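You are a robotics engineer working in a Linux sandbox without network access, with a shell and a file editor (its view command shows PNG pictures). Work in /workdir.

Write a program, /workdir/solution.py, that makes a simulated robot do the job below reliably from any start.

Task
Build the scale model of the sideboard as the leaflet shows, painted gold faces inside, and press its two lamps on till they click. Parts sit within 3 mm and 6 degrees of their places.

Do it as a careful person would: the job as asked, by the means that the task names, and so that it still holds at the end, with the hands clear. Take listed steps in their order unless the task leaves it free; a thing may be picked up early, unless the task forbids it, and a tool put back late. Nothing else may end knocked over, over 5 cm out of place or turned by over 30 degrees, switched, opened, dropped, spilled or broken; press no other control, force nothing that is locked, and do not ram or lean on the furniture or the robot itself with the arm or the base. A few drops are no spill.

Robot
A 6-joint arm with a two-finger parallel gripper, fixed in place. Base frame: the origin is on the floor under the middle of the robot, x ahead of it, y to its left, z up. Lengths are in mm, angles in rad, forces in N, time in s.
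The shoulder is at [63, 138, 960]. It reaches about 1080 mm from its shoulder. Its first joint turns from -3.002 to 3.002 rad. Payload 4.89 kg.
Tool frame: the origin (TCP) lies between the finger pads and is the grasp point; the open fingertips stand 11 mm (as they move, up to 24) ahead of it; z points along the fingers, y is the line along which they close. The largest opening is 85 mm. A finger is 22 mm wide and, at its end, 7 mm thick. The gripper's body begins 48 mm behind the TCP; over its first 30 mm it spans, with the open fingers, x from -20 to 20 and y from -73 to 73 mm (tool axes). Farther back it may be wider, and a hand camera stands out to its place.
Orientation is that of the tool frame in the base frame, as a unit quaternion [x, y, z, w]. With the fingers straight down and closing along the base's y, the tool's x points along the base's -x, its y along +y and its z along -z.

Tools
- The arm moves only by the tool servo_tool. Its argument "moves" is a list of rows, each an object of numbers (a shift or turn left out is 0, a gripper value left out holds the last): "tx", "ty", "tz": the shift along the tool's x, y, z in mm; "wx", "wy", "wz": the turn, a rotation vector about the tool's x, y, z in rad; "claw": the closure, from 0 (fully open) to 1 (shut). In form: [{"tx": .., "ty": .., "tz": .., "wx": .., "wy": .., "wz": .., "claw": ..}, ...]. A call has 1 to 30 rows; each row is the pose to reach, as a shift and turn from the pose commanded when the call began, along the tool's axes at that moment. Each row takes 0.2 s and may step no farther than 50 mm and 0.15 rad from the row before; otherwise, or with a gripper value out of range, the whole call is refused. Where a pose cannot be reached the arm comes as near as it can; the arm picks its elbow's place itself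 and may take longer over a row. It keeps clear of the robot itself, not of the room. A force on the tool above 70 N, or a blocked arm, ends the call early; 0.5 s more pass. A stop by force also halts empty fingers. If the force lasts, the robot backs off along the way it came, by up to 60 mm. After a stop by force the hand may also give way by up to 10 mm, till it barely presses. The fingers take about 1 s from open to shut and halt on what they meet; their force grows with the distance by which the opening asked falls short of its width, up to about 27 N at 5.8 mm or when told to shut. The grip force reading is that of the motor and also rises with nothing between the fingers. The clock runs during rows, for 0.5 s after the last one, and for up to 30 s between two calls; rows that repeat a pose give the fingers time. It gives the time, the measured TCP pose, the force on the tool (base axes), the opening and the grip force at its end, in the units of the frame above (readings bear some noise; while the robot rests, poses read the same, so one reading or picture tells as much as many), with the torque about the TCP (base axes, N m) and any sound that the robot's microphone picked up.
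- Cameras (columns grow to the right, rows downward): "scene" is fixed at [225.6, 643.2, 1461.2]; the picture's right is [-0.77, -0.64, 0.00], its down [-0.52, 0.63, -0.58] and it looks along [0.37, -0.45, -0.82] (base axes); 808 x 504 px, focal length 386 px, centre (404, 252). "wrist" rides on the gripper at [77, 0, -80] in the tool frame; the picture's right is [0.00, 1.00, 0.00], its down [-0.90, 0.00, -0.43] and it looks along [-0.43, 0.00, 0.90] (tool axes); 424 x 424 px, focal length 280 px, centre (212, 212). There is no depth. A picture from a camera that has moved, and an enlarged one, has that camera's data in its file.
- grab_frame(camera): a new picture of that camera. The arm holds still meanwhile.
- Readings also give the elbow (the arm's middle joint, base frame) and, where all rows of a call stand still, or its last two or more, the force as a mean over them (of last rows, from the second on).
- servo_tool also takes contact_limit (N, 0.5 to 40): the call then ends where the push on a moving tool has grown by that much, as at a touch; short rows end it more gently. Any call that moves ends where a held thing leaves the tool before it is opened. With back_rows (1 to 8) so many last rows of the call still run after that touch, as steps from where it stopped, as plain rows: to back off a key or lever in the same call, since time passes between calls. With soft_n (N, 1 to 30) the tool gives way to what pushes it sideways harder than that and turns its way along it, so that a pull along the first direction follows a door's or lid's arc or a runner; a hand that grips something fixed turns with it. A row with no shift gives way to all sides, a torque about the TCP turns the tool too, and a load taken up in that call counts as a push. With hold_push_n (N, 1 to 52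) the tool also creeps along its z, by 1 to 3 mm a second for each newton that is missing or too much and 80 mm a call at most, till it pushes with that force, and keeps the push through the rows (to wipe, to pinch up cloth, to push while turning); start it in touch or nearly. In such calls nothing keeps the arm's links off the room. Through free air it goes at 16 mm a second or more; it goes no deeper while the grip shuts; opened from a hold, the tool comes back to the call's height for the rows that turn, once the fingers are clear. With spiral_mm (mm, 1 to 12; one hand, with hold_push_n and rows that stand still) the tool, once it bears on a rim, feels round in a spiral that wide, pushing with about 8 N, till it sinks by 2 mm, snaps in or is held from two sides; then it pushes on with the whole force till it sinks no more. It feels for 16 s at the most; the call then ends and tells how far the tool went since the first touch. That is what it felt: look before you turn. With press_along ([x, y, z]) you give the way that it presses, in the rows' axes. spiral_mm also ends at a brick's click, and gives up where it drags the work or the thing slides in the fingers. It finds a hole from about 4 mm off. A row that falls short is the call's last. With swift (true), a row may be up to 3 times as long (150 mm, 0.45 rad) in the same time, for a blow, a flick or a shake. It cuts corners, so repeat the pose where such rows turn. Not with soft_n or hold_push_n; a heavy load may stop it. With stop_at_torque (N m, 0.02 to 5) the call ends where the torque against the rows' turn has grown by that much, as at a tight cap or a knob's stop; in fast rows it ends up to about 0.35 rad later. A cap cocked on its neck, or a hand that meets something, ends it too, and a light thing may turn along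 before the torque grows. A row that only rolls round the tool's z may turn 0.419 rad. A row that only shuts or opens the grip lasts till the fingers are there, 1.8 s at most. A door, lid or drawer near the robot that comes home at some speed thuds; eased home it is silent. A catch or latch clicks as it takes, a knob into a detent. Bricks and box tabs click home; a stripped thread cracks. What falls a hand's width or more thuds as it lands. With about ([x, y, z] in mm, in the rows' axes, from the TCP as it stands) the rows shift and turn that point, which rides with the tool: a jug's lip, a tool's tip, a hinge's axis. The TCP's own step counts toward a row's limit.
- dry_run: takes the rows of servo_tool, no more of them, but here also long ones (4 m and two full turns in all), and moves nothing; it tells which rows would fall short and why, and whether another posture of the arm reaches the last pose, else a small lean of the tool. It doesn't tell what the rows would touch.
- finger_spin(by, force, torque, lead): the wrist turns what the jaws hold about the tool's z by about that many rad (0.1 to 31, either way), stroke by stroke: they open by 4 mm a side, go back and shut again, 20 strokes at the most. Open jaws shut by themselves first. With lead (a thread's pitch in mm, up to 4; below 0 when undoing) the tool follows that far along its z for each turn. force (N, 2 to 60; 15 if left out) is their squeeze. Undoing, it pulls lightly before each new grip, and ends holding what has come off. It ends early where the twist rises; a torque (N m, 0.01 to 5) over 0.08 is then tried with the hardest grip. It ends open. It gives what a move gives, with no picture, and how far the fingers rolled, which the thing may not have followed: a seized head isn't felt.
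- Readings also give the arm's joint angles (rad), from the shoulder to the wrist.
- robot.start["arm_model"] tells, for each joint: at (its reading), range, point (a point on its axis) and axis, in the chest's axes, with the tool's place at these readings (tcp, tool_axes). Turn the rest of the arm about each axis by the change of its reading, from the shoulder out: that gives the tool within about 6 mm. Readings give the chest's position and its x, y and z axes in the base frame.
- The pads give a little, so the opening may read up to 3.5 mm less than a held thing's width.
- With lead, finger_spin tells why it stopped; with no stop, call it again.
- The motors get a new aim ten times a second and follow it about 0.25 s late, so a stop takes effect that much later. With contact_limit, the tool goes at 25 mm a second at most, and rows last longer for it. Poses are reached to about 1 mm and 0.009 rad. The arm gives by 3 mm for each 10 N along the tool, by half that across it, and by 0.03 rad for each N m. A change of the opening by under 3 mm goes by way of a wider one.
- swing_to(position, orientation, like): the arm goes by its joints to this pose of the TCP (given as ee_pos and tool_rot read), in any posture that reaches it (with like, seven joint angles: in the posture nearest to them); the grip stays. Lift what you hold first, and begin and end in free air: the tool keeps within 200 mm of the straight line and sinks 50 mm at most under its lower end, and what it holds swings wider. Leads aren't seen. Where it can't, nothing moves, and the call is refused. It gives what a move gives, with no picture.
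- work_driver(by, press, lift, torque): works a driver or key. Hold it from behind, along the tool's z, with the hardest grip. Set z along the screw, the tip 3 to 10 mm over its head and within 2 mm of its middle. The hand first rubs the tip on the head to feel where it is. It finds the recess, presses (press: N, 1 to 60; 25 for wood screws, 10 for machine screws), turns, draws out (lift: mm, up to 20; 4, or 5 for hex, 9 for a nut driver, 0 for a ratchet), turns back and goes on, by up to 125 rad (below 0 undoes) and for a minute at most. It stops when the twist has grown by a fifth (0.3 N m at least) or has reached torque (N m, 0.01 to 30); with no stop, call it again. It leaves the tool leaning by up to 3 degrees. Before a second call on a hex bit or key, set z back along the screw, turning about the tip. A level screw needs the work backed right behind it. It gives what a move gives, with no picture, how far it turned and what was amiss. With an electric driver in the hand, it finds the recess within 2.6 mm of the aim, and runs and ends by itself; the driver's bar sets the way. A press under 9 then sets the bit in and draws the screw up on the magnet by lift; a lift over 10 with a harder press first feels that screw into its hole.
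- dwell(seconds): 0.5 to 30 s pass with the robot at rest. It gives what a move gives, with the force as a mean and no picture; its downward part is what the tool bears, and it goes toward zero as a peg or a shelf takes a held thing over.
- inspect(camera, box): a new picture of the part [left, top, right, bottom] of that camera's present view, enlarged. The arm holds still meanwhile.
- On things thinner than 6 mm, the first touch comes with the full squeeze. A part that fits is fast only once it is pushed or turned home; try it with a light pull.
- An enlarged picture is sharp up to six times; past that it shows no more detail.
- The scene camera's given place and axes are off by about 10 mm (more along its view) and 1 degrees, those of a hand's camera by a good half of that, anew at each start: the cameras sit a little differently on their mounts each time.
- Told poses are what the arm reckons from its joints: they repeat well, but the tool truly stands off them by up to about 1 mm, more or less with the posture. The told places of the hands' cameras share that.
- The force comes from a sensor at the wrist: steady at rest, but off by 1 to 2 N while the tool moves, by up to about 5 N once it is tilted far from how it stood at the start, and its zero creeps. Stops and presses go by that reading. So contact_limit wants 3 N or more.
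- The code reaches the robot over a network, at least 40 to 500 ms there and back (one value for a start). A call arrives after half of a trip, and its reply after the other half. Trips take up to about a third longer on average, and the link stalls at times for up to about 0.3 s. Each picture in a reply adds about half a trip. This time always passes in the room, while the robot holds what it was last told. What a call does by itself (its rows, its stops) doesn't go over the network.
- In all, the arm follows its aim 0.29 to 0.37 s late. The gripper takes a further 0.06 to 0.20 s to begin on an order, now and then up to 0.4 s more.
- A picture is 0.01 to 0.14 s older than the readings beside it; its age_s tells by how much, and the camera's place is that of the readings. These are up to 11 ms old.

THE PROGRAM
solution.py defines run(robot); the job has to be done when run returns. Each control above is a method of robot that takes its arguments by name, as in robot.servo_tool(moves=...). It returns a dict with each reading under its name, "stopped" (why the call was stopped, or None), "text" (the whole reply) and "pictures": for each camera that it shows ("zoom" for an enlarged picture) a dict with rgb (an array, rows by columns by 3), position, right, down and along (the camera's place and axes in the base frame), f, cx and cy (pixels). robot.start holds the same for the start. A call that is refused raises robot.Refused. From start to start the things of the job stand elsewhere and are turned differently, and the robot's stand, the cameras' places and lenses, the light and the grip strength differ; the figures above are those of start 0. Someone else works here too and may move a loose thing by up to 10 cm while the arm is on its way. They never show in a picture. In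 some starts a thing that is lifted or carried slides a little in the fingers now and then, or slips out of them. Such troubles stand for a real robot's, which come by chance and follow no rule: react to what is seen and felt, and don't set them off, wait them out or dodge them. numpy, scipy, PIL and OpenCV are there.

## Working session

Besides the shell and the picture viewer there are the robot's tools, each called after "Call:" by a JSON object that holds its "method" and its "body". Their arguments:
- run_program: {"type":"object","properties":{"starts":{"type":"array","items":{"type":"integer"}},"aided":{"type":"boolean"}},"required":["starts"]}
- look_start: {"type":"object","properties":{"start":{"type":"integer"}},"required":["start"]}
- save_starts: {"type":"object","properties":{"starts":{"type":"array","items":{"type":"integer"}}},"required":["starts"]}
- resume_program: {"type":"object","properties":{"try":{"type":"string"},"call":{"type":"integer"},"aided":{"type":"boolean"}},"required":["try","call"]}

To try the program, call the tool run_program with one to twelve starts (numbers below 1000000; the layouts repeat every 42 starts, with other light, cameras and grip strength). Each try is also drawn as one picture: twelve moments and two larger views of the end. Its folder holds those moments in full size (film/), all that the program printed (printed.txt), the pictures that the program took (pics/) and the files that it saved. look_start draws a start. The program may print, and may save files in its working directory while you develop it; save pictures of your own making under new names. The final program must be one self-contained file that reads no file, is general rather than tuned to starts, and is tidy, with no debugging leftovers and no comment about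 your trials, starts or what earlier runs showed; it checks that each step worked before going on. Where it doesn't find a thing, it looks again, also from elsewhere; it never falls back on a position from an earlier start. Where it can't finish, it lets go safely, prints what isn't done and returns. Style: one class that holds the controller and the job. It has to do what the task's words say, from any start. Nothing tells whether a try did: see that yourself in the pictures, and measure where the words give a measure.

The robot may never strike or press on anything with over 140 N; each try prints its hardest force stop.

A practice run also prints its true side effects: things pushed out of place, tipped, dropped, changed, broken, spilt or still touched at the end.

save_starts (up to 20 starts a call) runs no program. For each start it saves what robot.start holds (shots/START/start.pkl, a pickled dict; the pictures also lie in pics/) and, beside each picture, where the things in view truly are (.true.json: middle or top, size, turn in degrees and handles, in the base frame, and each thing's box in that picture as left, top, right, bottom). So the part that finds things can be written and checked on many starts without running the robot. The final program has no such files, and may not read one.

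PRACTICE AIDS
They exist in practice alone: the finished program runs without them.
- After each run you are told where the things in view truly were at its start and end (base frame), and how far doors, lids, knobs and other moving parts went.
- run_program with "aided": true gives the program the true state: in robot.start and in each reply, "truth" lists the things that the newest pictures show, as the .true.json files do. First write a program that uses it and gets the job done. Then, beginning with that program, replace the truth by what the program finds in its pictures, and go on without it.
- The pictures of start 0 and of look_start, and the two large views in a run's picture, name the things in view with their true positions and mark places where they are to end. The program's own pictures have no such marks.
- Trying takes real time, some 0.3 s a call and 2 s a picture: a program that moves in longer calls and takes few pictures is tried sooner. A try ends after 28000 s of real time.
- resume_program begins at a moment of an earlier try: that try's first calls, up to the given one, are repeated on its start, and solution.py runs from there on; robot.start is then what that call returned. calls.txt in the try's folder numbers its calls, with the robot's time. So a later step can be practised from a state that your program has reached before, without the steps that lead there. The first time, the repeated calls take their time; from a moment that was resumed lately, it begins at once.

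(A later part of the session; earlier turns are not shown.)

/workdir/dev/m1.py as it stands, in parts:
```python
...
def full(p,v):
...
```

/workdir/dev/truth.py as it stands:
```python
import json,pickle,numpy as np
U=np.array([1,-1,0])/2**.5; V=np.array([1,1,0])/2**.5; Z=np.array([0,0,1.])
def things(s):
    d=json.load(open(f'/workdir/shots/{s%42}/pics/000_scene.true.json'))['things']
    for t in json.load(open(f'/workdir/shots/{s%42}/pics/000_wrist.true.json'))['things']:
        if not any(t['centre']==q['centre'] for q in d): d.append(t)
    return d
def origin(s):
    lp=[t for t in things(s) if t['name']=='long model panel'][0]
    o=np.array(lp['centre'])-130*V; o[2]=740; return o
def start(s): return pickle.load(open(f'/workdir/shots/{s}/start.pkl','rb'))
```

```bash
cd /workdir
mkdir -p src; cat > src/a_model.py <<'EOF'
"""Builds the scale model of the sideboard from its kit, in the leaflet's order.

Poses are 4 x 4 matrices in the robot's base frame; lengths are in mm. Every thing is a
few boxes. The same boxes serve to find it in the pictures and to keep the hand clear of it.
"""
import itertools
from types import SimpleNamespace

import cv2
import numpy as np
from scipy.ndimage import gaussian_filter1d
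from scipy.optimize import least_squares
from scipy.spatial.transform import Rotation

X, Y, Z = np.eye(3)


def unit(v):
    return v / np.linalg.norm(v, axis=-1, keepdims=True)


def shift(x=0.0, y=0.0, z=0.0):
    pose = np.eye(4)
    pose[:3, 3] = x, y, z
    return pose


def turn(axis, degrees):
    pose = np.eye(4)
    pose[:3, :3] = Rotation.from_rotvec(np.radians(degrees) * axis).as_matrix()
    return pose


def frame(origin, x, z):
    """The pose with this origin and z axis whose x axis is nearest to x."""
    z = unit(z)
    x = unit(x - z * (x @ z))
    return np.vstack([np.column_stack([x, np.cross(z, x), z, origin]), [0, 0, 0, 1]])


def from_twist(twist):
    """The pose of a shift (mm) and a rotation vector (rad)."""
    pose = shift(*twist[:3])
    pose[:3, :3] = Rotation.from_rotvec(twist[3:]).as_matrix()
    return pose


def to_twist(pose):
    return np.r_[pose[:3, 3], Rotation.from_matrix(pose[:3, :3]).as_rotvec()]


def inv(pose):
    return np.linalg.inv(pose)


def apply(pose, points):
    return np.asarray(points, float) @ pose[:3, :3].T + pose[:3, 3]


def box(xs, ys, zs, pose=np.eye(4)):
    """A box as (pose of its middle, half sizes). A single number stands for -n to n."""
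    low, high = np.array([sorted((-s, s) if np.isscalar(s) else s) for s in (xs, ys, zs)], float).T
    return pose @ shift(*(low + high) / 2), (high - low) / 2


def drum(radius, zs):
    """An upright cylinder made of boxes."""
    return [box(0.98 * radius, 0.26 * radius, zs, turn(Z, a)) for a in range(0, 180, 30)]


def panel(width, tab):
    """A panel standing on its shoulder, tab below, gold face to +y."""
    return [box(width / 2, 2.5, (0, PANEL_HEIGHT)), box(tab / 2, 2.5, (-TAB, 0))]


# ---- the kit
BENCH_HEIGHT = 740.0
DECK, PANEL_HEIGHT, TAB, LEDGE, RACK = 52.0, 62.0, 10.0, 26.0, 16.0
END_X, SIDE_Y, PEG_X, DOOR_XS = 125.4, 27.4, 93.0, (-96.3, -32.1, 32.1, 96.3)
LIP, PEG, SHADE, SHADE_TOP = 9.0, 7.0, 22.0, 83.0
LEAFLET_LEAN = turn(X, -23)
SHAPES = {
    "base": [box(131.5, 33.5, (DECK - 12, DECK)), box(150, 55, (0, 15)), box(105, 25, (15, DECK - 12))],
    "divider": panel(49, 34) + [box(21, 7.5, (LEDGE - 5, LEDGE))],
    "end panel": panel(49, 34) + [box(21, (2.5, 7.5), (LEDGE - 5, LEDGE))],
    "back panel": panel(256, 200),
    "left door": panel(63, 48) + [box((14.5, 26.5), (-4.5, -2.5), (53, 57))],
    "right door": panel(63, 48) + [box((-26.5, -14.5), (-4.5, -2.5), (53, 57))],
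    "shelf": [box(59.5, 22.5, (0, 5))],
    "top": [box(129, 30, (0, 5)), box(122, 24, (-LIP, 0))]
           + [box((x - 2.3, x + 2.3), 2.3, (5, 5 + PEG)) for x in (-PEG_X, PEG_X)],
    "lamp": drum(SHADE, (55, SHADE_TOP)) + drum(10, (0, 25)) + [box(2, 2, (25, 88))],
    "door rack": [box(105, 59.5, (0, RACK))],
    "end rack": [box(84.5, 35, (0, RACK))],
    "back rack": [box(134, 18, (0, RACK))],
    "shelf board": [box(89, 64.5, (0, 6))],
    "leaflet": [box(210, (0, 2), (0, 297), LEAFLET_LEAN), box(210, (100, 190), (0, 200))],
    "bench": [box(2000, 2000, (-100, 0))],
}

# ---- the robot
SHOULDER = np.array([60.0, 0.0, 960.0])
UPPER_ARM, FOREARM, SIDE_OFFSET, WRIST_OFFSET, HAND_LENGTH = 425.0, 392.0, 127.0, 100.0, 242.0
JOINT_LOW = np.array([-2.8, -1.0, 0.3, -0.6, 0.68, -2.95])
JOINT_HIGH = np.array([2.8, 1.7, 2.65, 4.3, 2.46, 2.95])
OPEN = 85.3
CAMERA_MOUNT = frame([77.0, 0.0, -79.5], Y, np.array([-0.4303, 0.0, 0.9027]))


def finger_tip(width):
    """How far the fingertips stand ahead of the TCP at this opening."""
    return np.sqrt(57.5 ** 2 - (width / 2 - 5.7) ** 2) - 33.0


def hand_boxes(width):
    """The hand in the tool frame: first the two pads and their backs, then the rest."""
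    h, tip = width / 2, finger_tip(width)
    pairs = [(11, (h, h + 7.5), (tip - 38, tip)),
             (7, (h + 7.5, h + 14), (tip - 42, tip - 6.5)),
             (13.5, (h, h + 33), (tip - 60, tip - 39)),
             (19.5, (min(h + 2, 10), max(h + 34, 58)), (-70, tip - 58)),
             (13.5, (10, 72), (-95, -62))]
    boxes = [box(x, (side * y[0], side * y[1]), z) for x, y, z in pairs for side in (-1, 1)]
    return boxes + [box(20, 43, (-105, -48)), box(36, 36, (-200, -100)), box((-56, -32), 14, (-124, -83)),
                    box((36, 72), 8, (-128, -104)), box((63, 104), 18, (-124, -78))]


class Trouble(Exception):
    """A step did not work out."""

EOF
cat > src/b_arm.py <<'EOF'

class SideboardBuilder:
    """Drives the arm, keeps a model of the bench and does the job."""

    def __init__(self, robot):
        self.robot = robot
        self.things = []
        self.held = None
        self.grasp = None
        self.mount_error = np.eye(4)
        self.white = {}
        self.random = np.random.default_rng(0)
        self.reading_bias = np.zeros(3)
        self.take_reading(robot.start)
        self.tool = self.measured
        self.bench = self.add("bench", shift(z=BENCH_HEIGHT))
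        self.base = None

    # ------------------------------------------------------------------ world model

    def add(self, kind, pose):
        thing = SimpleNamespace(kind=kind, pose=pose)
        self.things.append(thing)
        return thing

    def of_kind(self, *kinds):
        return [thing for thing in self.things if thing.kind in kinds]

    @staticmethod
    def boxes_of(things):
        return [(thing.pose @ pose, half) for thing in things for pose, half in SHAPES[thing.kind]]

    def others(self, *left_out):
        return [thing for thing in self.things if all(thing is not other for other in left_out)]

    @staticmethod
    def skin(boxes, spacing):
        """Points all over the surfaces of boxes."""
        points = []
        for pose, half in boxes:
            axes = [np.linspace(-h, h, int(np.ceil(2 * h / spacing)) + 1) for h in half]
            grid = np.stack(np.meshgrid(*axes), -1).reshape(-1, 3)
            points.append(apply(pose, grid[(np.abs(grid) > half - 1e-6).any(1)]))
        return np.concatenate(points)

    @staticmethod
    def distance(points, boxes, enough=40.0):
        """Each point's signed distance to the nearest box, up to `enough`."""
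        nearest = np.full(len(points), enough)
        low, high = points.min(0) - enough, points.max(0) + enough
        for pose, half in boxes:
            span = np.abs(pose[:3, :3]) @ half
            if (pose[:3, 3] - span < high).all() and (pose[:3, 3] + span > low).all():
                out = np.abs((points - pose[:3, 3]) @ pose[:3, :3]) - half
                gap = np.sqrt((np.maximum(out, 0) ** 2).sum(1)) + np.minimum(out.max(1), 0)
                nearest = np.minimum(nearest, gap)
        return nearest

    def hand_cloud(self, width, load=()):
        """Points of the hand and its load in the tool frame, and the margin that each wants."""
        boxes = hand_boxes(width)
        fine, coarse = self.skin(boxes[:4] + list(load), 4.5), self.skin(boxes[4:], 12)
        return np.concatenate([fine, coarse]), np.r_[np.zeros(len(fine)), np.full(len(coarse), 5.0)]

    def load_boxes(self):
        return [(self.grasp @ pose, half) for pose, half in SHAPES[self.held.kind]] if self.held else []

    def clearance(self, tool, cloud, boxes):
        """The least room that the hand and the wrist have at this tool pose."""
        points, margins = cloud
        wrist = tool[:3, 3] - HAND_LENGTH * tool[:3, 2]
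        first = self.first_joint(wrist)
        side = np.array([-np.sin(first), np.cos(first), 0])
        second = wrist + WRIST_OFFSET * unit(np.cross(side, tool[:3, 2]))
        housings = np.array([wrist, (wrist + second) / 2, second, second - SIDE_OFFSET * side])
        return min((self.distance(apply(tool, points), boxes) - margins).min(),
                   self.distance(housings, boxes, 120.0).min() - 75)

    # ------------------------------------------------------------------ kinematics

    @staticmethod
    def first_joint(wrist):
        x, y, _ = wrist - SHOULDER
        return np.arctan2(y, x) - np.arcsin(min(1.0, SIDE_OFFSET / np.hypot(x, y)))

    def joints_for(self, tool):
        """The six joint angles of a tool pose; a stretched arm if it is out of reach."""
        x, z = tool[:3, 0], tool[:3, 2]
        wrist = tool[:3, 3] - HAND_LENGTH * z
        first = self.first_joint(wrist)
        ahead, side = turn(Z, np.degrees(first))[:3, :2].T
        fifth_axis = unit(np.cross(side, z))
        fourth = wrist + WRIST_OFFSET * fifth_axis - SHOULDER
        out, up = fourth @ ahead, fourth[2]
        bend = (out ** 2 + up ** 2 - UPPER_ARM ** 2 - FOREARM ** 2) / (2 * UPPER_ARM * FOREARM)
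        elbow = np.arccos(np.clip(bend, -1, 1))
        lean = np.arctan2(out, up) - np.arctan2(FOREARM * np.sin(elbow), UPPER_ARM + FOREARM * np.cos(elbow))
        pitch = np.arctan2(fifth_axis[2], -fifth_axis @ ahead)
        roll = np.arctan2(np.cross(fifth_axis, x) @ z, fifth_axis @ x)
        return np.array([first, lean, elbow, lean + elbow - pitch, np.arccos(np.clip(z @ side, -1, 1)), roll])

    @staticmethod
    def tool_for(joints):
        q = np.degrees(joints)
        return (shift(*SHOULDER) @ turn(Z, q[0]) @ turn(Y, q[1]) @ shift(0, SIDE_OFFSET, UPPER_ARM)
                @ turn(Y, q[2]) @ shift(z=FOREARM) @ turn(Y, -q[3]) @ shift(WRIST_OFFSET)
                @ turn(X, 90 - q[4]) @ turn(Y, 180) @ turn(Z, q[5]) @ shift(z=HAND_LENGTH))

    def reach_margin(self, *tools):
        """How far (rad) the joints stay inside their comfortable ranges at these poses."""
        joints = np.array([self.joints_for(tool) for tool in tools])
        return np.minimum(joints - JOINT_LOW, JOINT_HIGH - joints).min()

    @staticmethod
    def outward(point):
        """The level direction away from the robot at a point."""
        return unit((point - SHOULDER) * [1, 1, 0])

    # ------------------------------------------------------------------ motion

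    def take_reading(self, reading):
        self.reading = reading
        self.width = reading["width"]
        self.measured = shift(*(np.array(reading["ee_pos"]) + self.reading_bias))
        self.measured[:3, :3] = Rotation.from_quat(reading["tool_rot"]).as_matrix()

    def set_tool(self, tool):
        self.tool = tool
        if self.held:
            self.held.pose = tool @ self.grasp

    def send(self, poses, width=None, **options):
        """One servo call through these poses. Returns why it stopped early, or None."""
        names = ("tx", "ty", "tz", "wx", "wy", "wz")
        rows = [dict(zip(names, map(float, to_twist(inv(self.tool) @ pose)))) for pose in poses]
        if width is not None:
            for row in rows:
                row["claw"] = float(np.clip(1 - width / OPEN, 0, 1))
        self.take_reading(self.robot.servo_tool(moves=rows, **options))
        stopped = self.reading["stopped"]
        if not stopped and "out of reach" in self.reading["text"]:
            stopped = "out of reach"
        astray = np.linalg.norm(self.measured[:3, 3] - poses[-1][:3, 3]) > 4
        self.set_tool(self.measured if stopped or astray else poses[-1])
        return stopped

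    @staticmethod
    def between(start, goal, step, angle=0.11):
        """Evenly spaced poses along the straight way, ending with the goal."""
        twist = to_twist(inv(start) @ goal)
        count = int(np.ceil(max(np.linalg.norm(twist[:3]) / step, np.linalg.norm(twist[3:]) / angle, 0.1)))
        return [start @ from_twist(twist * i / count) for i in range(1, count + 1)]

    def follow(self, poses, width=None, **options):
        """Runs through closely spaced poses, in as many calls as that takes."""
        while poses:
            turned = [np.linalg.norm(to_twist(inv(self.tool) @ pose)[3:]) > 1.6 for pose in poses[:30]]
            count = turned.index(True) if any(turned) else 30
            first = self.between(self.tool, poses[0], 48, 0.14)
            stopped = self.send(first + poses[1:count + 1 - len(first)], width, **options)
            if stopped:
                return stopped
            poses = poses[max(1, count + 1 - len(first)):]
        return None

    def slide(self, goal, step=25, width=None, **options):
        return self.follow(self.between(self.tool, goal, step), width, **options)

    def set_width(self, width):
        self.send([self.tool], width)

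    def route(self, start, goal, rise, pull):
        """Up from the start, over by the joints, down to the goal."""
        height = max(start[2, 3], goal[2, 3]) + rise
        corners = [shift(*(Z * (height - pose[2, 3]) - pull * self.outward(pose[:3, 3]))) @ pose
                   for pose in (start, goal)]
        if self.reach_margin(*corners) < -0.05:
            return None
        first, last = (self.joints_for(corner) for corner in corners)
        for count in range(1, 120):
            over = [self.tool_for(first + (last - first) * i / count) for i in range(count + 1)]
            if all(len(self.between(a, b, 40)) == 1 for a, b in zip(over, over[1:])):
                break
        poses = self.between(start, corners[0], 30) + over[1:] + self.between(corners[1], goal, 25)
        return [pose for before, pose in zip([start] + poses, poses) if not np.allclose(before, pose, atol=1e-3)]

    def travel(self, goal, width=None):
        """Takes the hand and its load to the goal along the lowest route with room to spare."""
        boxes = self.boxes_of(self.others(self.held))
        cloud = self.hand_cloud(max(self.width, width or 0), self.load_boxes())
        ends = [(pose[:3, 3], self.clearance(pose, cloud, boxes)) for pose in (self.tool, goal)]
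        best, best_spare = None, -np.inf
        for rise, pull in itertools.product((0, 35, 70, 120, 190), (0, 50, 110)):
            poses = self.route(self.tool, goal, rise, pull)
            if poses is None:
                continue
            spare = 0.0
            for before, pose in zip([self.tool] + poses, poses):
                for probe in self.between(before, pose, 20):
                    wanted = min([22] + [room - 2 + 0.15 * np.linalg.norm(probe[:3, 3] - end) for end, room in ends])
                    spare = min(spare, self.clearance(probe, cloud, boxes) - wanted)
                if spare < best_spare:
                    break
            if spare > best_spare:
                best, best_spare = poses, spare
            if spare >= 0:
                break
        if best is None or best_spare < -15:
            raise Trouble("no free way for the hand")
        stopped = self.follow(best or [goal], width)
        if stopped:
            raise Trouble(f"the arm was stopped on its way: {stopped}")

EOF
cat > src/c_eyes.py <<'EOF'
    # ------------------------------------------------------------------ pictures

    def make_view(self, picture, camera):
        told = frame(picture["position"], np.array(picture["right"]), np.array(picture["along"]))
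        return SimpleNamespace(rgb=picture["rgb"].astype(np.float32), told=told, camera=camera, width=self.width,
                               f=picture["f"], centre=np.array([picture["cx"], picture["cy"]]) - 0.5)

    def eye(self, view):
        """The camera's true pose for a view."""
        return view.told @ self.mount_error if view.camera == "wrist" else view.told

    @staticmethod
    def project(view, eye, points):
        local = (points - eye[:3, 3]) @ eye[:3, :3]
        return view.centre + view.f * local[..., :2] / np.maximum(local[..., 2:], 1.0)

    def shoot(self, points=None, border=12):
        """A picture of the hand camera; enlarged round these points, if any are given."""
        size = self.robot.start["pictures"]["wrist"]["rgb"].shape[0]
        half = size / 2
        if points is not None:
            whole = self.make_view(self.robot.start["pictures"]["wrist"], "wrist")
            pixels = np.clip(self.project(whole, self.tool @ CAMERA_MOUNT @ self.mount_error, points), 0, size)
            half = np.clip(np.ptp(pixels, axis=0).max() / 2 + border, size / 10, size / 2)
        if half > 0.45 * size:
            picture = self.robot.grab_frame(camera="wrist")["pictures"]["wrist"]
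        else:
            middle = np.clip((pixels.min(0) + pixels.max(0)) / 2, half, size - half)
            area = [int(edge) for edge in np.r_[middle - half, middle + half]]
            picture = self.robot.inspect(camera="wrist", box=area)["pictures"]["zoom"]
        view = self.make_view(picture, "wrist")
        self.set_tool(view.told @ inv(CAMERA_MOUNT))
        self.reading_bias = self.tool[:3, 3] - np.array(self.reading["ee_pos"])
        self.measured = self.tool
        return view

    @staticmethod
    def hidden(origin, points, boxes, slack=0.3):
        """Which points lie in or behind a box, seen from the origin."""
        blocked = np.zeros(len(points), bool)
        for pose, half in boxes:
            start = (origin - pose[:3, 3]) @ pose[:3, :3]
            way = (points - origin) @ pose[:3, :3]
            way[np.abs(way) < 1e-9] = 1e-9
            a, b = (slack - half - start) / way, (half - slack - start) / way
            enter, leave = np.minimum(a, b).max(1), np.maximum(a, b).min(1)
            blocked |= (enter < leave) & (enter < 1) & (leave > 0)
        return blocked

    def hand_in_view(self, view):
        """The boxes of the hand that may cover a part of the picture."""
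        if view.camera != "wrist":
            return []
        tool = view.told @ inv(CAMERA_MOUNT)
        return [(tool @ pose, half) for pose, half in hand_boxes(view.width)[:11]]

    def viewpoint(self, target, distance, heading, tilt, rise=8):
        """The tool pose whose camera sees the target from this heading and tilt (degrees off upright).

        The target then lies `rise` degrees above the picture's middle, clear of the fingers.
        """
        along = np.sin(np.radians(tilt)) * heading - np.cos(np.radians(tilt)) * Z
        camera = frame(target - distance * along, np.cross(heading, -Z), along) @ turn(X, -rise)
        return camera @ inv(CAMERA_MOUNT @ self.mount_error)

    def go_to_see(self, target, distance, heading=None, tilt=22, of=None):
        """Goes to the free viewpoint that is nearest to the one asked for."""
        heading = self.outward(target) if heading is None else heading
        boxes = self.boxes_of(self.others(self.held))
        screens = self.boxes_of(self.others(self.held, self.bench, of))
        cloud = self.hand_cloud(self.width, self.load_boxes())
        choices = itertools.product((0, 20, -20, 45, -45, 75, -75, 110, -110, 180),
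                                    (0, 10, -10, 20, 30, 40), (1, 1.2, 1.5, 1.9))
        for swing, lean, scale in sorted(choices, key=lambda c: abs(c[0]) / 2 + abs(c[1]) + 50 * c[2]):
            tool = self.viewpoint(target, distance * scale, apply(turn(Z, swing), heading), tilt + lean)
            if self.reach_margin(tool) > 0.05 and self.clearance(tool, cloud, boxes) > 25:
                if not self.hidden((tool @ CAMERA_MOUNT)[:3, 3], target[None], screens)[0]:
                    return self.travel(tool)
        raise Trouble("no place to look from")

    # ------------------------------------------------------------------ finding things by colour

    def colours(self, view):
        """Maps of redness, yellowness and brightness against the bench's grey."""
        if not hasattr(view, "colours"):
            level = np.log(cv2.GaussianBlur(view.rgb, (0, 0), 0.7) + 8)
            maps = np.dstack([level[..., 0] - level[..., 1], level[..., 1] - level[..., 2], level[..., 1]])
            lit = maps[maps[..., 2] > np.percentile(maps[..., 2], 40)]
            dull = lit[lit[:, 1] < np.percentile(lit[:, 1], 60)]
            grey = np.median(dull, axis=0)
            grey[:2] = self.white.get(view.camera, grey[:2])
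            view.colours = (maps - grey).astype(np.float32)
        return view.colours

    def paint_map(self, view, paint):
        """How much each pixel looks like a paint, from 0 to 1."""
        red, yellow, light = cv2.split(self.colours(view))
        warm = np.clip((yellow + red - 0.12) / 0.14, 0, 1) * np.clip((red + 0.02) / 0.05, 0, 1)
        green = np.clip((-red - 0.04) / 0.1, 0, 1)
        return {"warm": warm, "green": green, "warm on green": warm - green}[paint]

    def plan_view(self, views, paint, grid, height, without=()):
        """A paint's map of the level plane at this height over the bench, as the views agree on it."""
        points = np.dstack([grid[0], grid[1], np.full(grid[0].shape, self.bench.pose[2, 3] + height)])
        layers = []
        for view in views:
            eye = self.eye(view)
            picture = self.paint_map(view, paint).copy()
            cover = np.zeros(picture.shape, np.uint8)
            for pose, half in self.hand_in_view(view) + self.boxes_of(without):
                corners = apply(pose, (half + 2) * np.array(list(itertools.product((-1, 1), repeat=3))))
                hull = cv2.convexHull(np.clip(self.project(view, eye, corners), -9000, 9000).astype(np.int32))
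                cv2.fillConvexPoly(cover, hull, 1)
            picture[cover > 0] = np.nan
            pixels = self.project(view, eye, points).astype(np.float32)
            layers.append(cv2.remap(picture, pixels[..., 0], pixels[..., 1], cv2.INTER_LINEAR, borderValue=np.nan))
        layers = np.sort(layers, axis=0)
        seen = np.isfinite(layers).sum(0)
        return np.take_along_axis(layers, (np.maximum(seen - 1, 0) // 2)[None], 0)[0]

    def match_patch(self, plan, grid, length, breadth, ring, yaw_step=5):
        """The score and pose of the best patch of this size in a plan view, with less paint all round it."""
        cell = grid[0][0, 1] - grid[0][0, 0]
        seen = np.isfinite(plan).astype(np.float32)
        plan = np.nan_to_num(plan).astype(np.float32)
        reach = int(np.hypot(length / 2 + ring, breadth / 2 + ring) / cell) + 1
        dx, dy = np.meshgrid(*[np.arange(-reach, reach + 1) * cell] * 2)
        best = (-np.inf, None)
        for yaw in np.arange(0, 180, yaw_step):
            c, s = np.cos(np.radians(yaw)), np.sin(np.radians(yaw))
            x, y = np.abs(c * dx + s * dy) - length / 2, np.abs(c * dy - s * dx) - breadth / 2
            zones = [(x < 0) & (y < 0), (x > 0) & (x < ring) & (y < 0), (y > 0) & (y < ring) & (x < 0)]
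            kernels = [(zone / zone.sum()).astype(np.float32) for zone in zones]
            inside, ends, sides = (cv2.filter2D(plan, -1, k, borderType=cv2.BORDER_CONSTANT)
                                   / np.maximum(cv2.filter2D(seen, -1, k, borderType=cv2.BORDER_CONSTANT), 0.7)
                                   for k in kernels)
            score = inside - (ends + sides) / 2
            peak = np.unravel_index(np.argmax(score), score.shape)
            if score[peak] > best[0]:
                best = (score[peak], shift(grid[0][peak], grid[1][peak], self.bench.pose[2, 3]) @ turn(Z, yaw))
        return best

    @staticmethod
    def grid_round(middle, half, cell):
        steps = np.arange(-half, half + cell / 2, cell)
        return np.meshgrid(middle[0] + steps, middle[1] + steps)

EOF
cat > dev/build.py <<'EOF'
import sys,glob
src=''.join(open(f).read() for f in sorted(glob.glob('/workdir/src/*.py')))
open('/workdir/dev/prog.py','w').write(src)
for f in sys.argv[1:]: src+='\n\n'+open(f).read()
open('/workdir/solution.py','w').write(src)
EOF
python3 dev/build.py; cd dev; cat > t1.py <<'EOF'
from prog import *
import truth,time
np.set_printoptions(precision=2,suppress=True)
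for s in range(20):
    st=truth.start(s); b=SideboardBuilder(SimpleNamespace(start=st))
    if s==0: print(b.joints_for(b.tool), b.tool_for(b.joints_for(b.tool))-b.tool)
    v=b.make_view(st['pictures']['scene'],'scene'); t=time.time()
    g=b.grid_round(SHOULDER+[200,0,0],900,5)
    sc,T=b.match_patch(b.plan_view([v],'warm on green',g,DECK),g,244,47,10,6)
    print(s,round(sc,2),T[:3,3]-truth.origin(s),np.degrees(np.arctan2(T[1,0],T[0,0])),round(time.time()-t,1))
EOF
python3 t1.py
```

```text
[-0.01  0.    1.77  1.77  1.57 -0.01] [[ 0. -0. -0.  0.]
 [-0. -0. -0.  0.]
 [-0. -0.  0.  0.]
 [ 0.  0.  0.  0.]]
0 1.36 [-15.08  20.92   0.  ] 132.0 1.2
1 1.45 [-0.08 21.92  0.  ] 132.0 1.2
2 1.04 [0.92 1.92 0.  ] 132.0 1.2
3 1.25 [-24.08   6.92   0.  ] 138.0 1.2
4 1.19 [-0.08 -3.08  0.  ] 138.0 1.2
5 1.1 [10.92 11.92  0.  ] 138.0 1.2
6 1.31 [ 9.92 15.92  0.  ] 138.0 1.2
7 1.34 [ 6.92 10.92  0.  ] 138.0 1.1
8 0.93 [-18.08 -59.08   0.  ] 132.0 1.2
9 1.41 [-5.08 12.92  0.  ] 132.0 1.2
10 1.03 [ 15.92 -29.08   0.  ] 138.0 1.2
11 1.25 [-10.08  20.92   0.  ] 132.0 1.2
12 1.13 [  9.92 -15.08   0.  ] 132.0 1.2
13 1.11 [-0.08  5.92  0.  ] 138.0 1.2
14 1.01 [-45.08 -44.08   0.  ] 138.0 1.2
15 1.31 [-14.08  15.92   0.  ] 138.0 1.2
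16 1.31 [5.92 4.92 0.  ] 138.0 1.2
17 1.16 [-10.08   6.92   0.  ] 132.0 1.3
18 1.25 [-15.08  -0.08   0.  ] 138.0 1.3
19 0.92 [30.92 95.92  0.  ] 24.0 1.3
```

```bash
cd /workdir; ls; wc -l src/*.py dev/*.py
```

```text
dev
pics
runs
shots
solution.py
src
start0
  130 src/a_model.py
  213 src/b_arm.py
  147 src/c_eyes.py
    5 dev/build.py
   67 dev/ctl.py
   19 dev/e1.py
   20 dev/e2.py
   15 dev/e3.py
   28 dev/e4.py
   29 dev/e5.py
   25 dev/e6.py
   18 dev/e7.py
   25 dev/m1.py
   41 dev/m2.py
   17 dev/m3.py
   12 dev/m4.py
   64 dev/meas.py
   12 dev/mont.py
  490 dev/prog.py
   10 dev/t1.py
   11 dev/truth.py
 1398 total
```

```bash
cd /workdir; cat src/a_model.py; cat src/b_arm.py
```

```text
"""Builds the scale model of the sideboard from its kit, in the leaflet's order.

Poses are 4 x 4 matrices in the robot's base frame; lengths are in mm. Every thing is a
few boxes. The same boxes serve to find it in the pictures and to keep the hand clear of it.
"""
import itertools
from types import SimpleNamespace

import cv2
import numpy as np
from scipy.ndimage import gaussian_filter1d
from scipy.optimize import least_squares
from scipy.spatial.transform import Rotation

X, Y, Z = np.eye(3)


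def unit(v):
    return v / np.linalg.norm(v, axis=-1, keepdims=True)


def shift(x=0.0, y=0.0, z=0.0):
    pose = np.eye(4)
    pose[:3, 3] = x, y, z
    return pose


def turn(axis, degrees):
    pose = np.eye(4)
    pose[:3, :3] = Rotation.from_rotvec(np.radians(degrees) * axis).as_matrix()
    return pose


def frame(origin, x, z):
    """The pose with this origin and z axis whose x axis is nearest to x."""
    z = unit(z)
    x = unit(x - z * (x @ z))
    return np.vstack([np.column_stack([x, np.cross(z, x), z, origin]), [0, 0, 0, 1]])


def from_twist(twist):
    """The pose of a shift (mm) and a rotation vector (rad)."""
    pose = shift(*twist[:3])
    pose[:3, :3] = Rotation.from_rotvec(twist[3:]).as_matrix()
    return pose


def to_twist(pose):
    return np.r_[pose[:3, 3], Rotation.from_matrix(pose[:3, :3]).as_rotvec()]


def inv(pose):
    return np.linalg.inv(pose)


def apply(pose, points):
    return np.asarray(points, float) @ pose[:3, :3].T + pose[:3, 3]


def box(xs, ys, zs, pose=np.eye(4)):
    """A box as (pose of its middle, half sizes). A single number stands for -n to n."""
    low, high = np.array([sorted((-s, s) if np.isscalar(s) else s) for s in (xs, ys, zs)], float).T
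    return pose @ shift(*(low + high) / 2), (high - low) / 2


def drum(radius, zs):
    """An upright cylinder made of boxes."""
    return [box(0.98 * radius, 0.26 * radius, zs, turn(Z, a)) for a in range(0, 180, 30)]


def panel(width, tab):
    """A panel standing on its shoulder, tab below, gold face to +y."""
    return [box(width / 2, 2.5, (0, PANEL_HEIGHT)), box(tab / 2, 2.5, (-TAB, 0))]


# ---- the kit
BENCH_HEIGHT = 740.0
DECK, PANEL_HEIGHT, TAB, LEDGE, RACK = 52.0, 62.0, 10.0, 26.0, 16.0
END_X, SIDE_Y, PEG_X, DOOR_XS = 125.4, 27.4, 93.0, (-96.3, -32.1, 32.1, 96.3)
LIP, PEG, SHADE, SHADE_TOP = 9.0, 7.0, 22.0, 83.0
LEAFLET_LEAN = turn(X, -23)
SHAPES = {
    "base": [box(131.5, 33.5, (DECK - 12, DECK)), box(150, 55, (0, 15)), box(105, 25, (15, DECK - 12))],
    "divider": panel(49, 34) + [box(21, 7.5, (LEDGE - 5, LEDGE))],
    "end panel": panel(49, 34) + [box(21, (2.5, 7.5), (LEDGE - 5, LEDGE))],
    "back panel": panel(256, 200),
    "left door": panel(63, 48) + [box((14.5, 26.5), (-4.5, -2.5), (53, 57))],
    "right door": panel(63, 48) + [box((-26.5, -14.5), (-4.5, -2.5), (53, 57))],
    "shelf": [box(59.5, 22.5, (0, 5))],
    "top": [box(129, 30, (0, 5)), box(122, 24, (-LIP, 0))]
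           + [box((x - 2.3, x + 2.3), 2.3, (5, 5 + PEG)) for x in (-PEG_X, PEG_X)],
    "lamp": drum(SHADE, (55, SHADE_TOP)) + drum(10, (0, 25)) + [box(2, 2, (25, 88))],
    "door rack": [box(105, 59.5, (0, RACK))],
    "end rack": [box(84.5, 35, (0, RACK))],
    "back rack": [box(134, 18, (0, RACK))],
    "shelf board": [box(89, 64.5, (0, 6))],
    "leaflet": [box(210, (0, 2), (0, 297), LEAFLET_LEAN), box(210, (100, 190), (0, 200))],
    "bench": [box(2000, 2000, (-100, 0))],
}

# ---- the robot
SHOULDER = np.array([60.0, 0.0, 960.0])
UPPER_ARM, FOREARM, SIDE_OFFSET, WRIST_OFFSET, HAND_LENGTH = 425.0, 392.0, 127.0, 100.0, 242.0
JOINT_LOW = np.array([-2.8, -1.0, 0.3, -0.6, 0.68, -2.95])
JOINT_HIGH = np.array([2.8, 1.7, 2.65, 4.3, 2.46, 2.95])
OPEN = 85.3
CAMERA_MOUNT = frame([77.0, 0.0, -79.5], Y, np.array([-0.4303, 0.0, 0.9027]))


def finger_tip(width):
    """How far the fingertips stand ahead of the TCP at this opening."""
    return np.sqrt(57.5 ** 2 - (width / 2 - 5.7) ** 2) - 33.0


def hand_boxes(width):
    """The hand in the tool frame: first the two pads and their backs, then the rest."""
    h, tip = width / 2, finger_tip(width)
    pairs = [(11, (h, h + 7.5), (tip - 38, tip)),
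             (7, (h + 7.5, h + 14), (tip - 42, tip - 6.5)),
             (13.5, (h, h + 33), (tip - 60, tip - 39)),
             (19.5, (min(h + 2, 10), max(h + 34, 58)), (-70, tip - 58)),
             (13.5, (10, 72), (-95, -62))]
    boxes = [box(x, (side * y[0], side * y[1]), z) for x, y, z in pairs for side in (-1, 1)]
    return boxes + [box(20, 43, (-105, -48)), box(36, 36, (-200, -100)), box((-56, -32), 14, (-124, -83)),
                    box((36, 72), 8, (-128, -104)), box((63, 104), 18, (-124, -78))]


class Trouble(Exception):
    """A step did not work out."""


class SideboardBuilder:
    """Drives the arm, keeps a model of the bench and does the job."""

    def __init__(self, robot):
        self.robot = robot
        self.things = []
        self.held = None
        self.grasp = None
        self.mount_error = np.eye(4)
        self.white = {}
        self.random = np.random.default_rng(0)
        self.reading_bias = np.zeros(3)
        self.take_reading(robot.start)
        self.tool = self.measured
        self.bench = self.add("bench", shift(z=BENCH_HEIGHT))
        self.base = None

    # ------------------------------------------------------------------ world model

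    def add(self, kind, pose):
        thing = SimpleNamespace(kind=kind, pose=pose)
        self.things.append(thing)
        return thing

    def of_kind(self, *kinds):
        return [thing for thing in self.things if thing.kind in kinds]

    @staticmethod
    def boxes_of(things):
        return [(thing.pose @ pose, half) for thing in things for pose, half in SHAPES[thing.kind]]

    def others(self, *left_out):
        return [thing for thing in self.things if all(thing is not other for other in left_out)]

    @staticmethod
    def skin(boxes, spacing):
        """Points all over the surfaces of boxes."""
        points = []
        for pose, half in boxes:
            axes = [np.linspace(-h, h, int(np.ceil(2 * h / spacing)) + 1) for h in half]
            grid = np.stack(np.meshgrid(*axes), -1).reshape(-1, 3)
            points.append(apply(pose, grid[(np.abs(grid) > half - 1e-6).any(1)]))
        return np.concatenate(points)

    @staticmethod
    def distance(points, boxes, enough=40.0):
        """Each point's signed distance to the nearest box, up to `enough`."""
        nearest = np.full(len(points), enough)
        low, high = points.min(0) - enough, points.max(0) + enough
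        for pose, half in boxes:
            span = np.abs(pose[:3, :3]) @ half
            if (pose[:3, 3] - span < high).all() and (pose[:3, 3] + span > low).all():
                out = np.abs((points - pose[:3, 3]) @ pose[:3, :3]) - half
                gap = np.sqrt((np.maximum(out, 0) ** 2).sum(1)) + np.minimum(out.max(1), 0)
                nearest = np.minimum(nearest, gap)
        return nearest

    def hand_cloud(self, width, load=()):
        """Points of the hand and its load in the tool frame, and the margin that each wants."""
        boxes = hand_boxes(width)
        fine, coarse = self.skin(boxes[:4] + list(load), 4.5), self.skin(boxes[4:], 12)
        return np.concatenate([fine, coarse]), np.r_[np.zeros(len(fine)), np.full(len(coarse), 5.0)]

    def load_boxes(self):
        return [(self.grasp @ pose, half) for pose, half in SHAPES[self.held.kind]] if self.held else []

    def clearance(self, tool, cloud, boxes):
        """The least room that the hand and the wrist have at this tool pose."""
        points, margins = cloud
        wrist = tool[:3, 3] - HAND_LENGTH * tool[:3, 2]
        first = self.first_joint(wrist)
        side = np.array([-np.sin(first), np.cos(first), 0])
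        second = wrist + WRIST_OFFSET * unit(np.cross(side, tool[:3, 2]))
        housings = np.array([wrist, (wrist + second) / 2, second, second - SIDE_OFFSET * side])
        return min((self.distance(apply(tool, points), boxes) - margins).min(),
                   self.distance(housings, boxes, 120.0).min() - 75)

    # ------------------------------------------------------------------ kinematics

    @staticmethod
    def first_joint(wrist):
        x, y, _ = wrist - SHOULDER
        return np.arctan2(y, x) - np.arcsin(min(1.0, SIDE_OFFSET / np.hypot(x, y)))

    def joints_for(self, tool):
        """The six joint angles of a tool pose; a stretched arm if it is out of reach."""
        x, z = tool[:3, 0], tool[:3, 2]
        wrist = tool[:3, 3] - HAND_LENGTH * z
        first = self.first_joint(wrist)
        ahead, side = turn(Z, np.degrees(first))[:3, :2].T
        fifth_axis = unit(np.cross(side, z))
        fourth = wrist + WRIST_OFFSET * fifth_axis - SHOULDER
        out, up = fourth @ ahead, fourth[2]
        bend = (out ** 2 + up ** 2 - UPPER_ARM ** 2 - FOREARM ** 2) / (2 * UPPER_ARM * FOREARM)
        elbow = np.arccos(np.clip(bend, -1, 1))
        lean = np.arctan2(out, up) - np.arctan2(FOREARM * np.sin(elbow), UPPER_ARM + FOREARM * np.cos(elbow))
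        pitch = np.arctan2(fifth_axis[2], -fifth_axis @ ahead)
        roll = np.arctan2(np.cross(fifth_axis, x) @ z, fifth_axis @ x)
        return np.array([first, lean, elbow, lean + elbow - pitch, np.arccos(np.clip(z @ side, -1, 1)), roll])

    @staticmethod
    def tool_for(joints):
        q = np.degrees(joints)
        return (shift(*SHOULDER) @ turn(Z, q[0]) @ turn(Y, q[1]) @ shift(0, SIDE_OFFSET, UPPER_ARM)
                @ turn(Y, q[2]) @ shift(z=FOREARM) @ turn(Y, -q[3]) @ shift(WRIST_OFFSET)
                @ turn(X, 90 - q[4]) @ turn(Y, 180) @ turn(Z, q[5]) @ shift(z=HAND_LENGTH))

    def reach_margin(self, *tools):
        """How far (rad) the joints stay inside their comfortable ranges at these poses."""
        joints = np.array([self.joints_for(tool) for tool in tools])
        return np.minimum(joints - JOINT_LOW, JOINT_HIGH - joints).min()

    @staticmethod
    def outward(point):
        """The level direction away from the robot at a point."""
        return unit((point - SHOULDER) * [1, 1, 0])

    # ------------------------------------------------------------------ motion

    def take_reading(self, reading):
        self.reading = reading
        self.width = reading["width"]
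        self.measured = shift(*(np.array(reading["ee_pos"]) + self.reading_bias))
        self.measured[:3, :3] = Rotation.from_quat(reading["tool_rot"]).as_matrix()

    def set_tool(self, tool):
        self.tool = tool
        if self.held:
            self.held.pose = tool @ self.grasp

    def send(self, poses, width=None, **options):
        """One servo call through these poses. Returns why it stopped early, or None."""
        names = ("tx", "ty", "tz", "wx", "wy", "wz")
        rows = [dict(zip(names, map(float, to_twist(inv(self.tool) @ pose)))) for pose in poses]
        if width is not None:
            for row in rows:
                row["claw"] = float(np.clip(1 - width / OPEN, 0, 1))
        self.take_reading(self.robot.servo_tool(moves=rows, **options))
        stopped = self.reading["stopped"]
        if not stopped and "out of reach" in self.reading["text"]:
            stopped = "out of reach"
        astray = np.linalg.norm(self.measured[:3, 3] - poses[-1][:3, 3]) > 4
        self.set_tool(self.measured if stopped or astray else poses[-1])
        return stopped

    @staticmethod
    def between(start, goal, step, angle=0.11):
        """Evenly spaced poses along the straight way, ending with the goal."""
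        twist = to_twist(inv(start) @ goal)
        count = int(np.ceil(max(np.linalg.norm(twist[:3]) / step, np.linalg.norm(twist[3:]) / angle, 0.1)))
        return [start @ from_twist(twist * i / count) for i in range(1, count + 1)]

    def follow(self, poses, width=None, **options):
        """Runs through closely spaced poses, in as many calls as that takes."""
        while poses:
            turned = [np.linalg.norm(to_twist(inv(self.tool) @ pose)[3:]) > 1.6 for pose in poses[:30]]
            count = turned.index(True) if any(turned) else 30
            first = self.between(self.tool, poses[0], 48, 0.14)
            stopped = self.send(first + poses[1:count + 1 - len(first)], width, **options)
            if stopped:
                return stopped
            poses = poses[max(1, count + 1 - len(first)):]
        return None

    def slide(self, goal, step=25, width=None, **options):
        return self.follow(self.between(self.tool, goal, step), width, **options)

    def set_width(self, width):
        self.send([self.tool], width)

    def route(self, start, goal, rise, pull):
        """Up from the start, over by the joints, down to the goal."""
        height = max(start[2, 3], goal[2, 3]) + rise
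        corners = [shift(*(Z * (height - pose[2, 3]) - pull * self.outward(pose[:3, 3]))) @ pose
                   for pose in (start, goal)]
        if self.reach_margin(*corners) < -0.05:
            return None
        first, last = (self.joints_for(corner) for corner in corners)
        for count in range(1, 120):
            over = [self.tool_for(first + (last - first) * i / count) for i in range(count + 1)]
            if all(len(self.between(a, b, 40)) == 1 for a, b in zip(over, over[1:])):
                break
        poses = self.between(start, corners[0], 30) + over[1:] + self.between(corners[1], goal, 25)
        return [pose for before, pose in zip([start] + poses, poses) if not np.allclose(before, pose, atol=1e-3)]

    def travel(self, goal, width=None):
        """Takes the hand and its load to the goal along the lowest route with room to spare."""
        boxes = self.boxes_of(self.others(self.held))
        cloud = self.hand_cloud(max(self.width, width or 0), self.load_boxes())
        ends = [(pose[:3, 3], self.clearance(pose, cloud, boxes)) for pose in (self.tool, goal)]
        best, best_spare = None, -np.inf
        for rise, pull in itertools.product((0, 35, 70, 120, 190), (0, 50, 110)):
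            poses = self.route(self.tool, goal, rise, pull)
            if poses is None:
                continue
            spare = 0.0
            for before, pose in zip([self.tool] + poses, poses):
                for probe in self.between(before, pose, 20):
                    wanted = min([22] + [room - 2 + 0.15 * np.linalg.norm(probe[:3, 3] - end) for end, room in ends])
                    spare = min(spare, self.clearance(probe, cloud, boxes) - wanted)
                if spare < best_spare:
                    break
            if spare > best_spare:
                best, best_spare = poses, spare
            if spare >= 0:
                break
        if best is None or best_spare < -15:
            raise Trouble("no free way for the hand")
        stopped = self.follow(best or [goal], width)
        if stopped:
            raise Trouble(f"the arm was stopped on its way: {stopped}")
```

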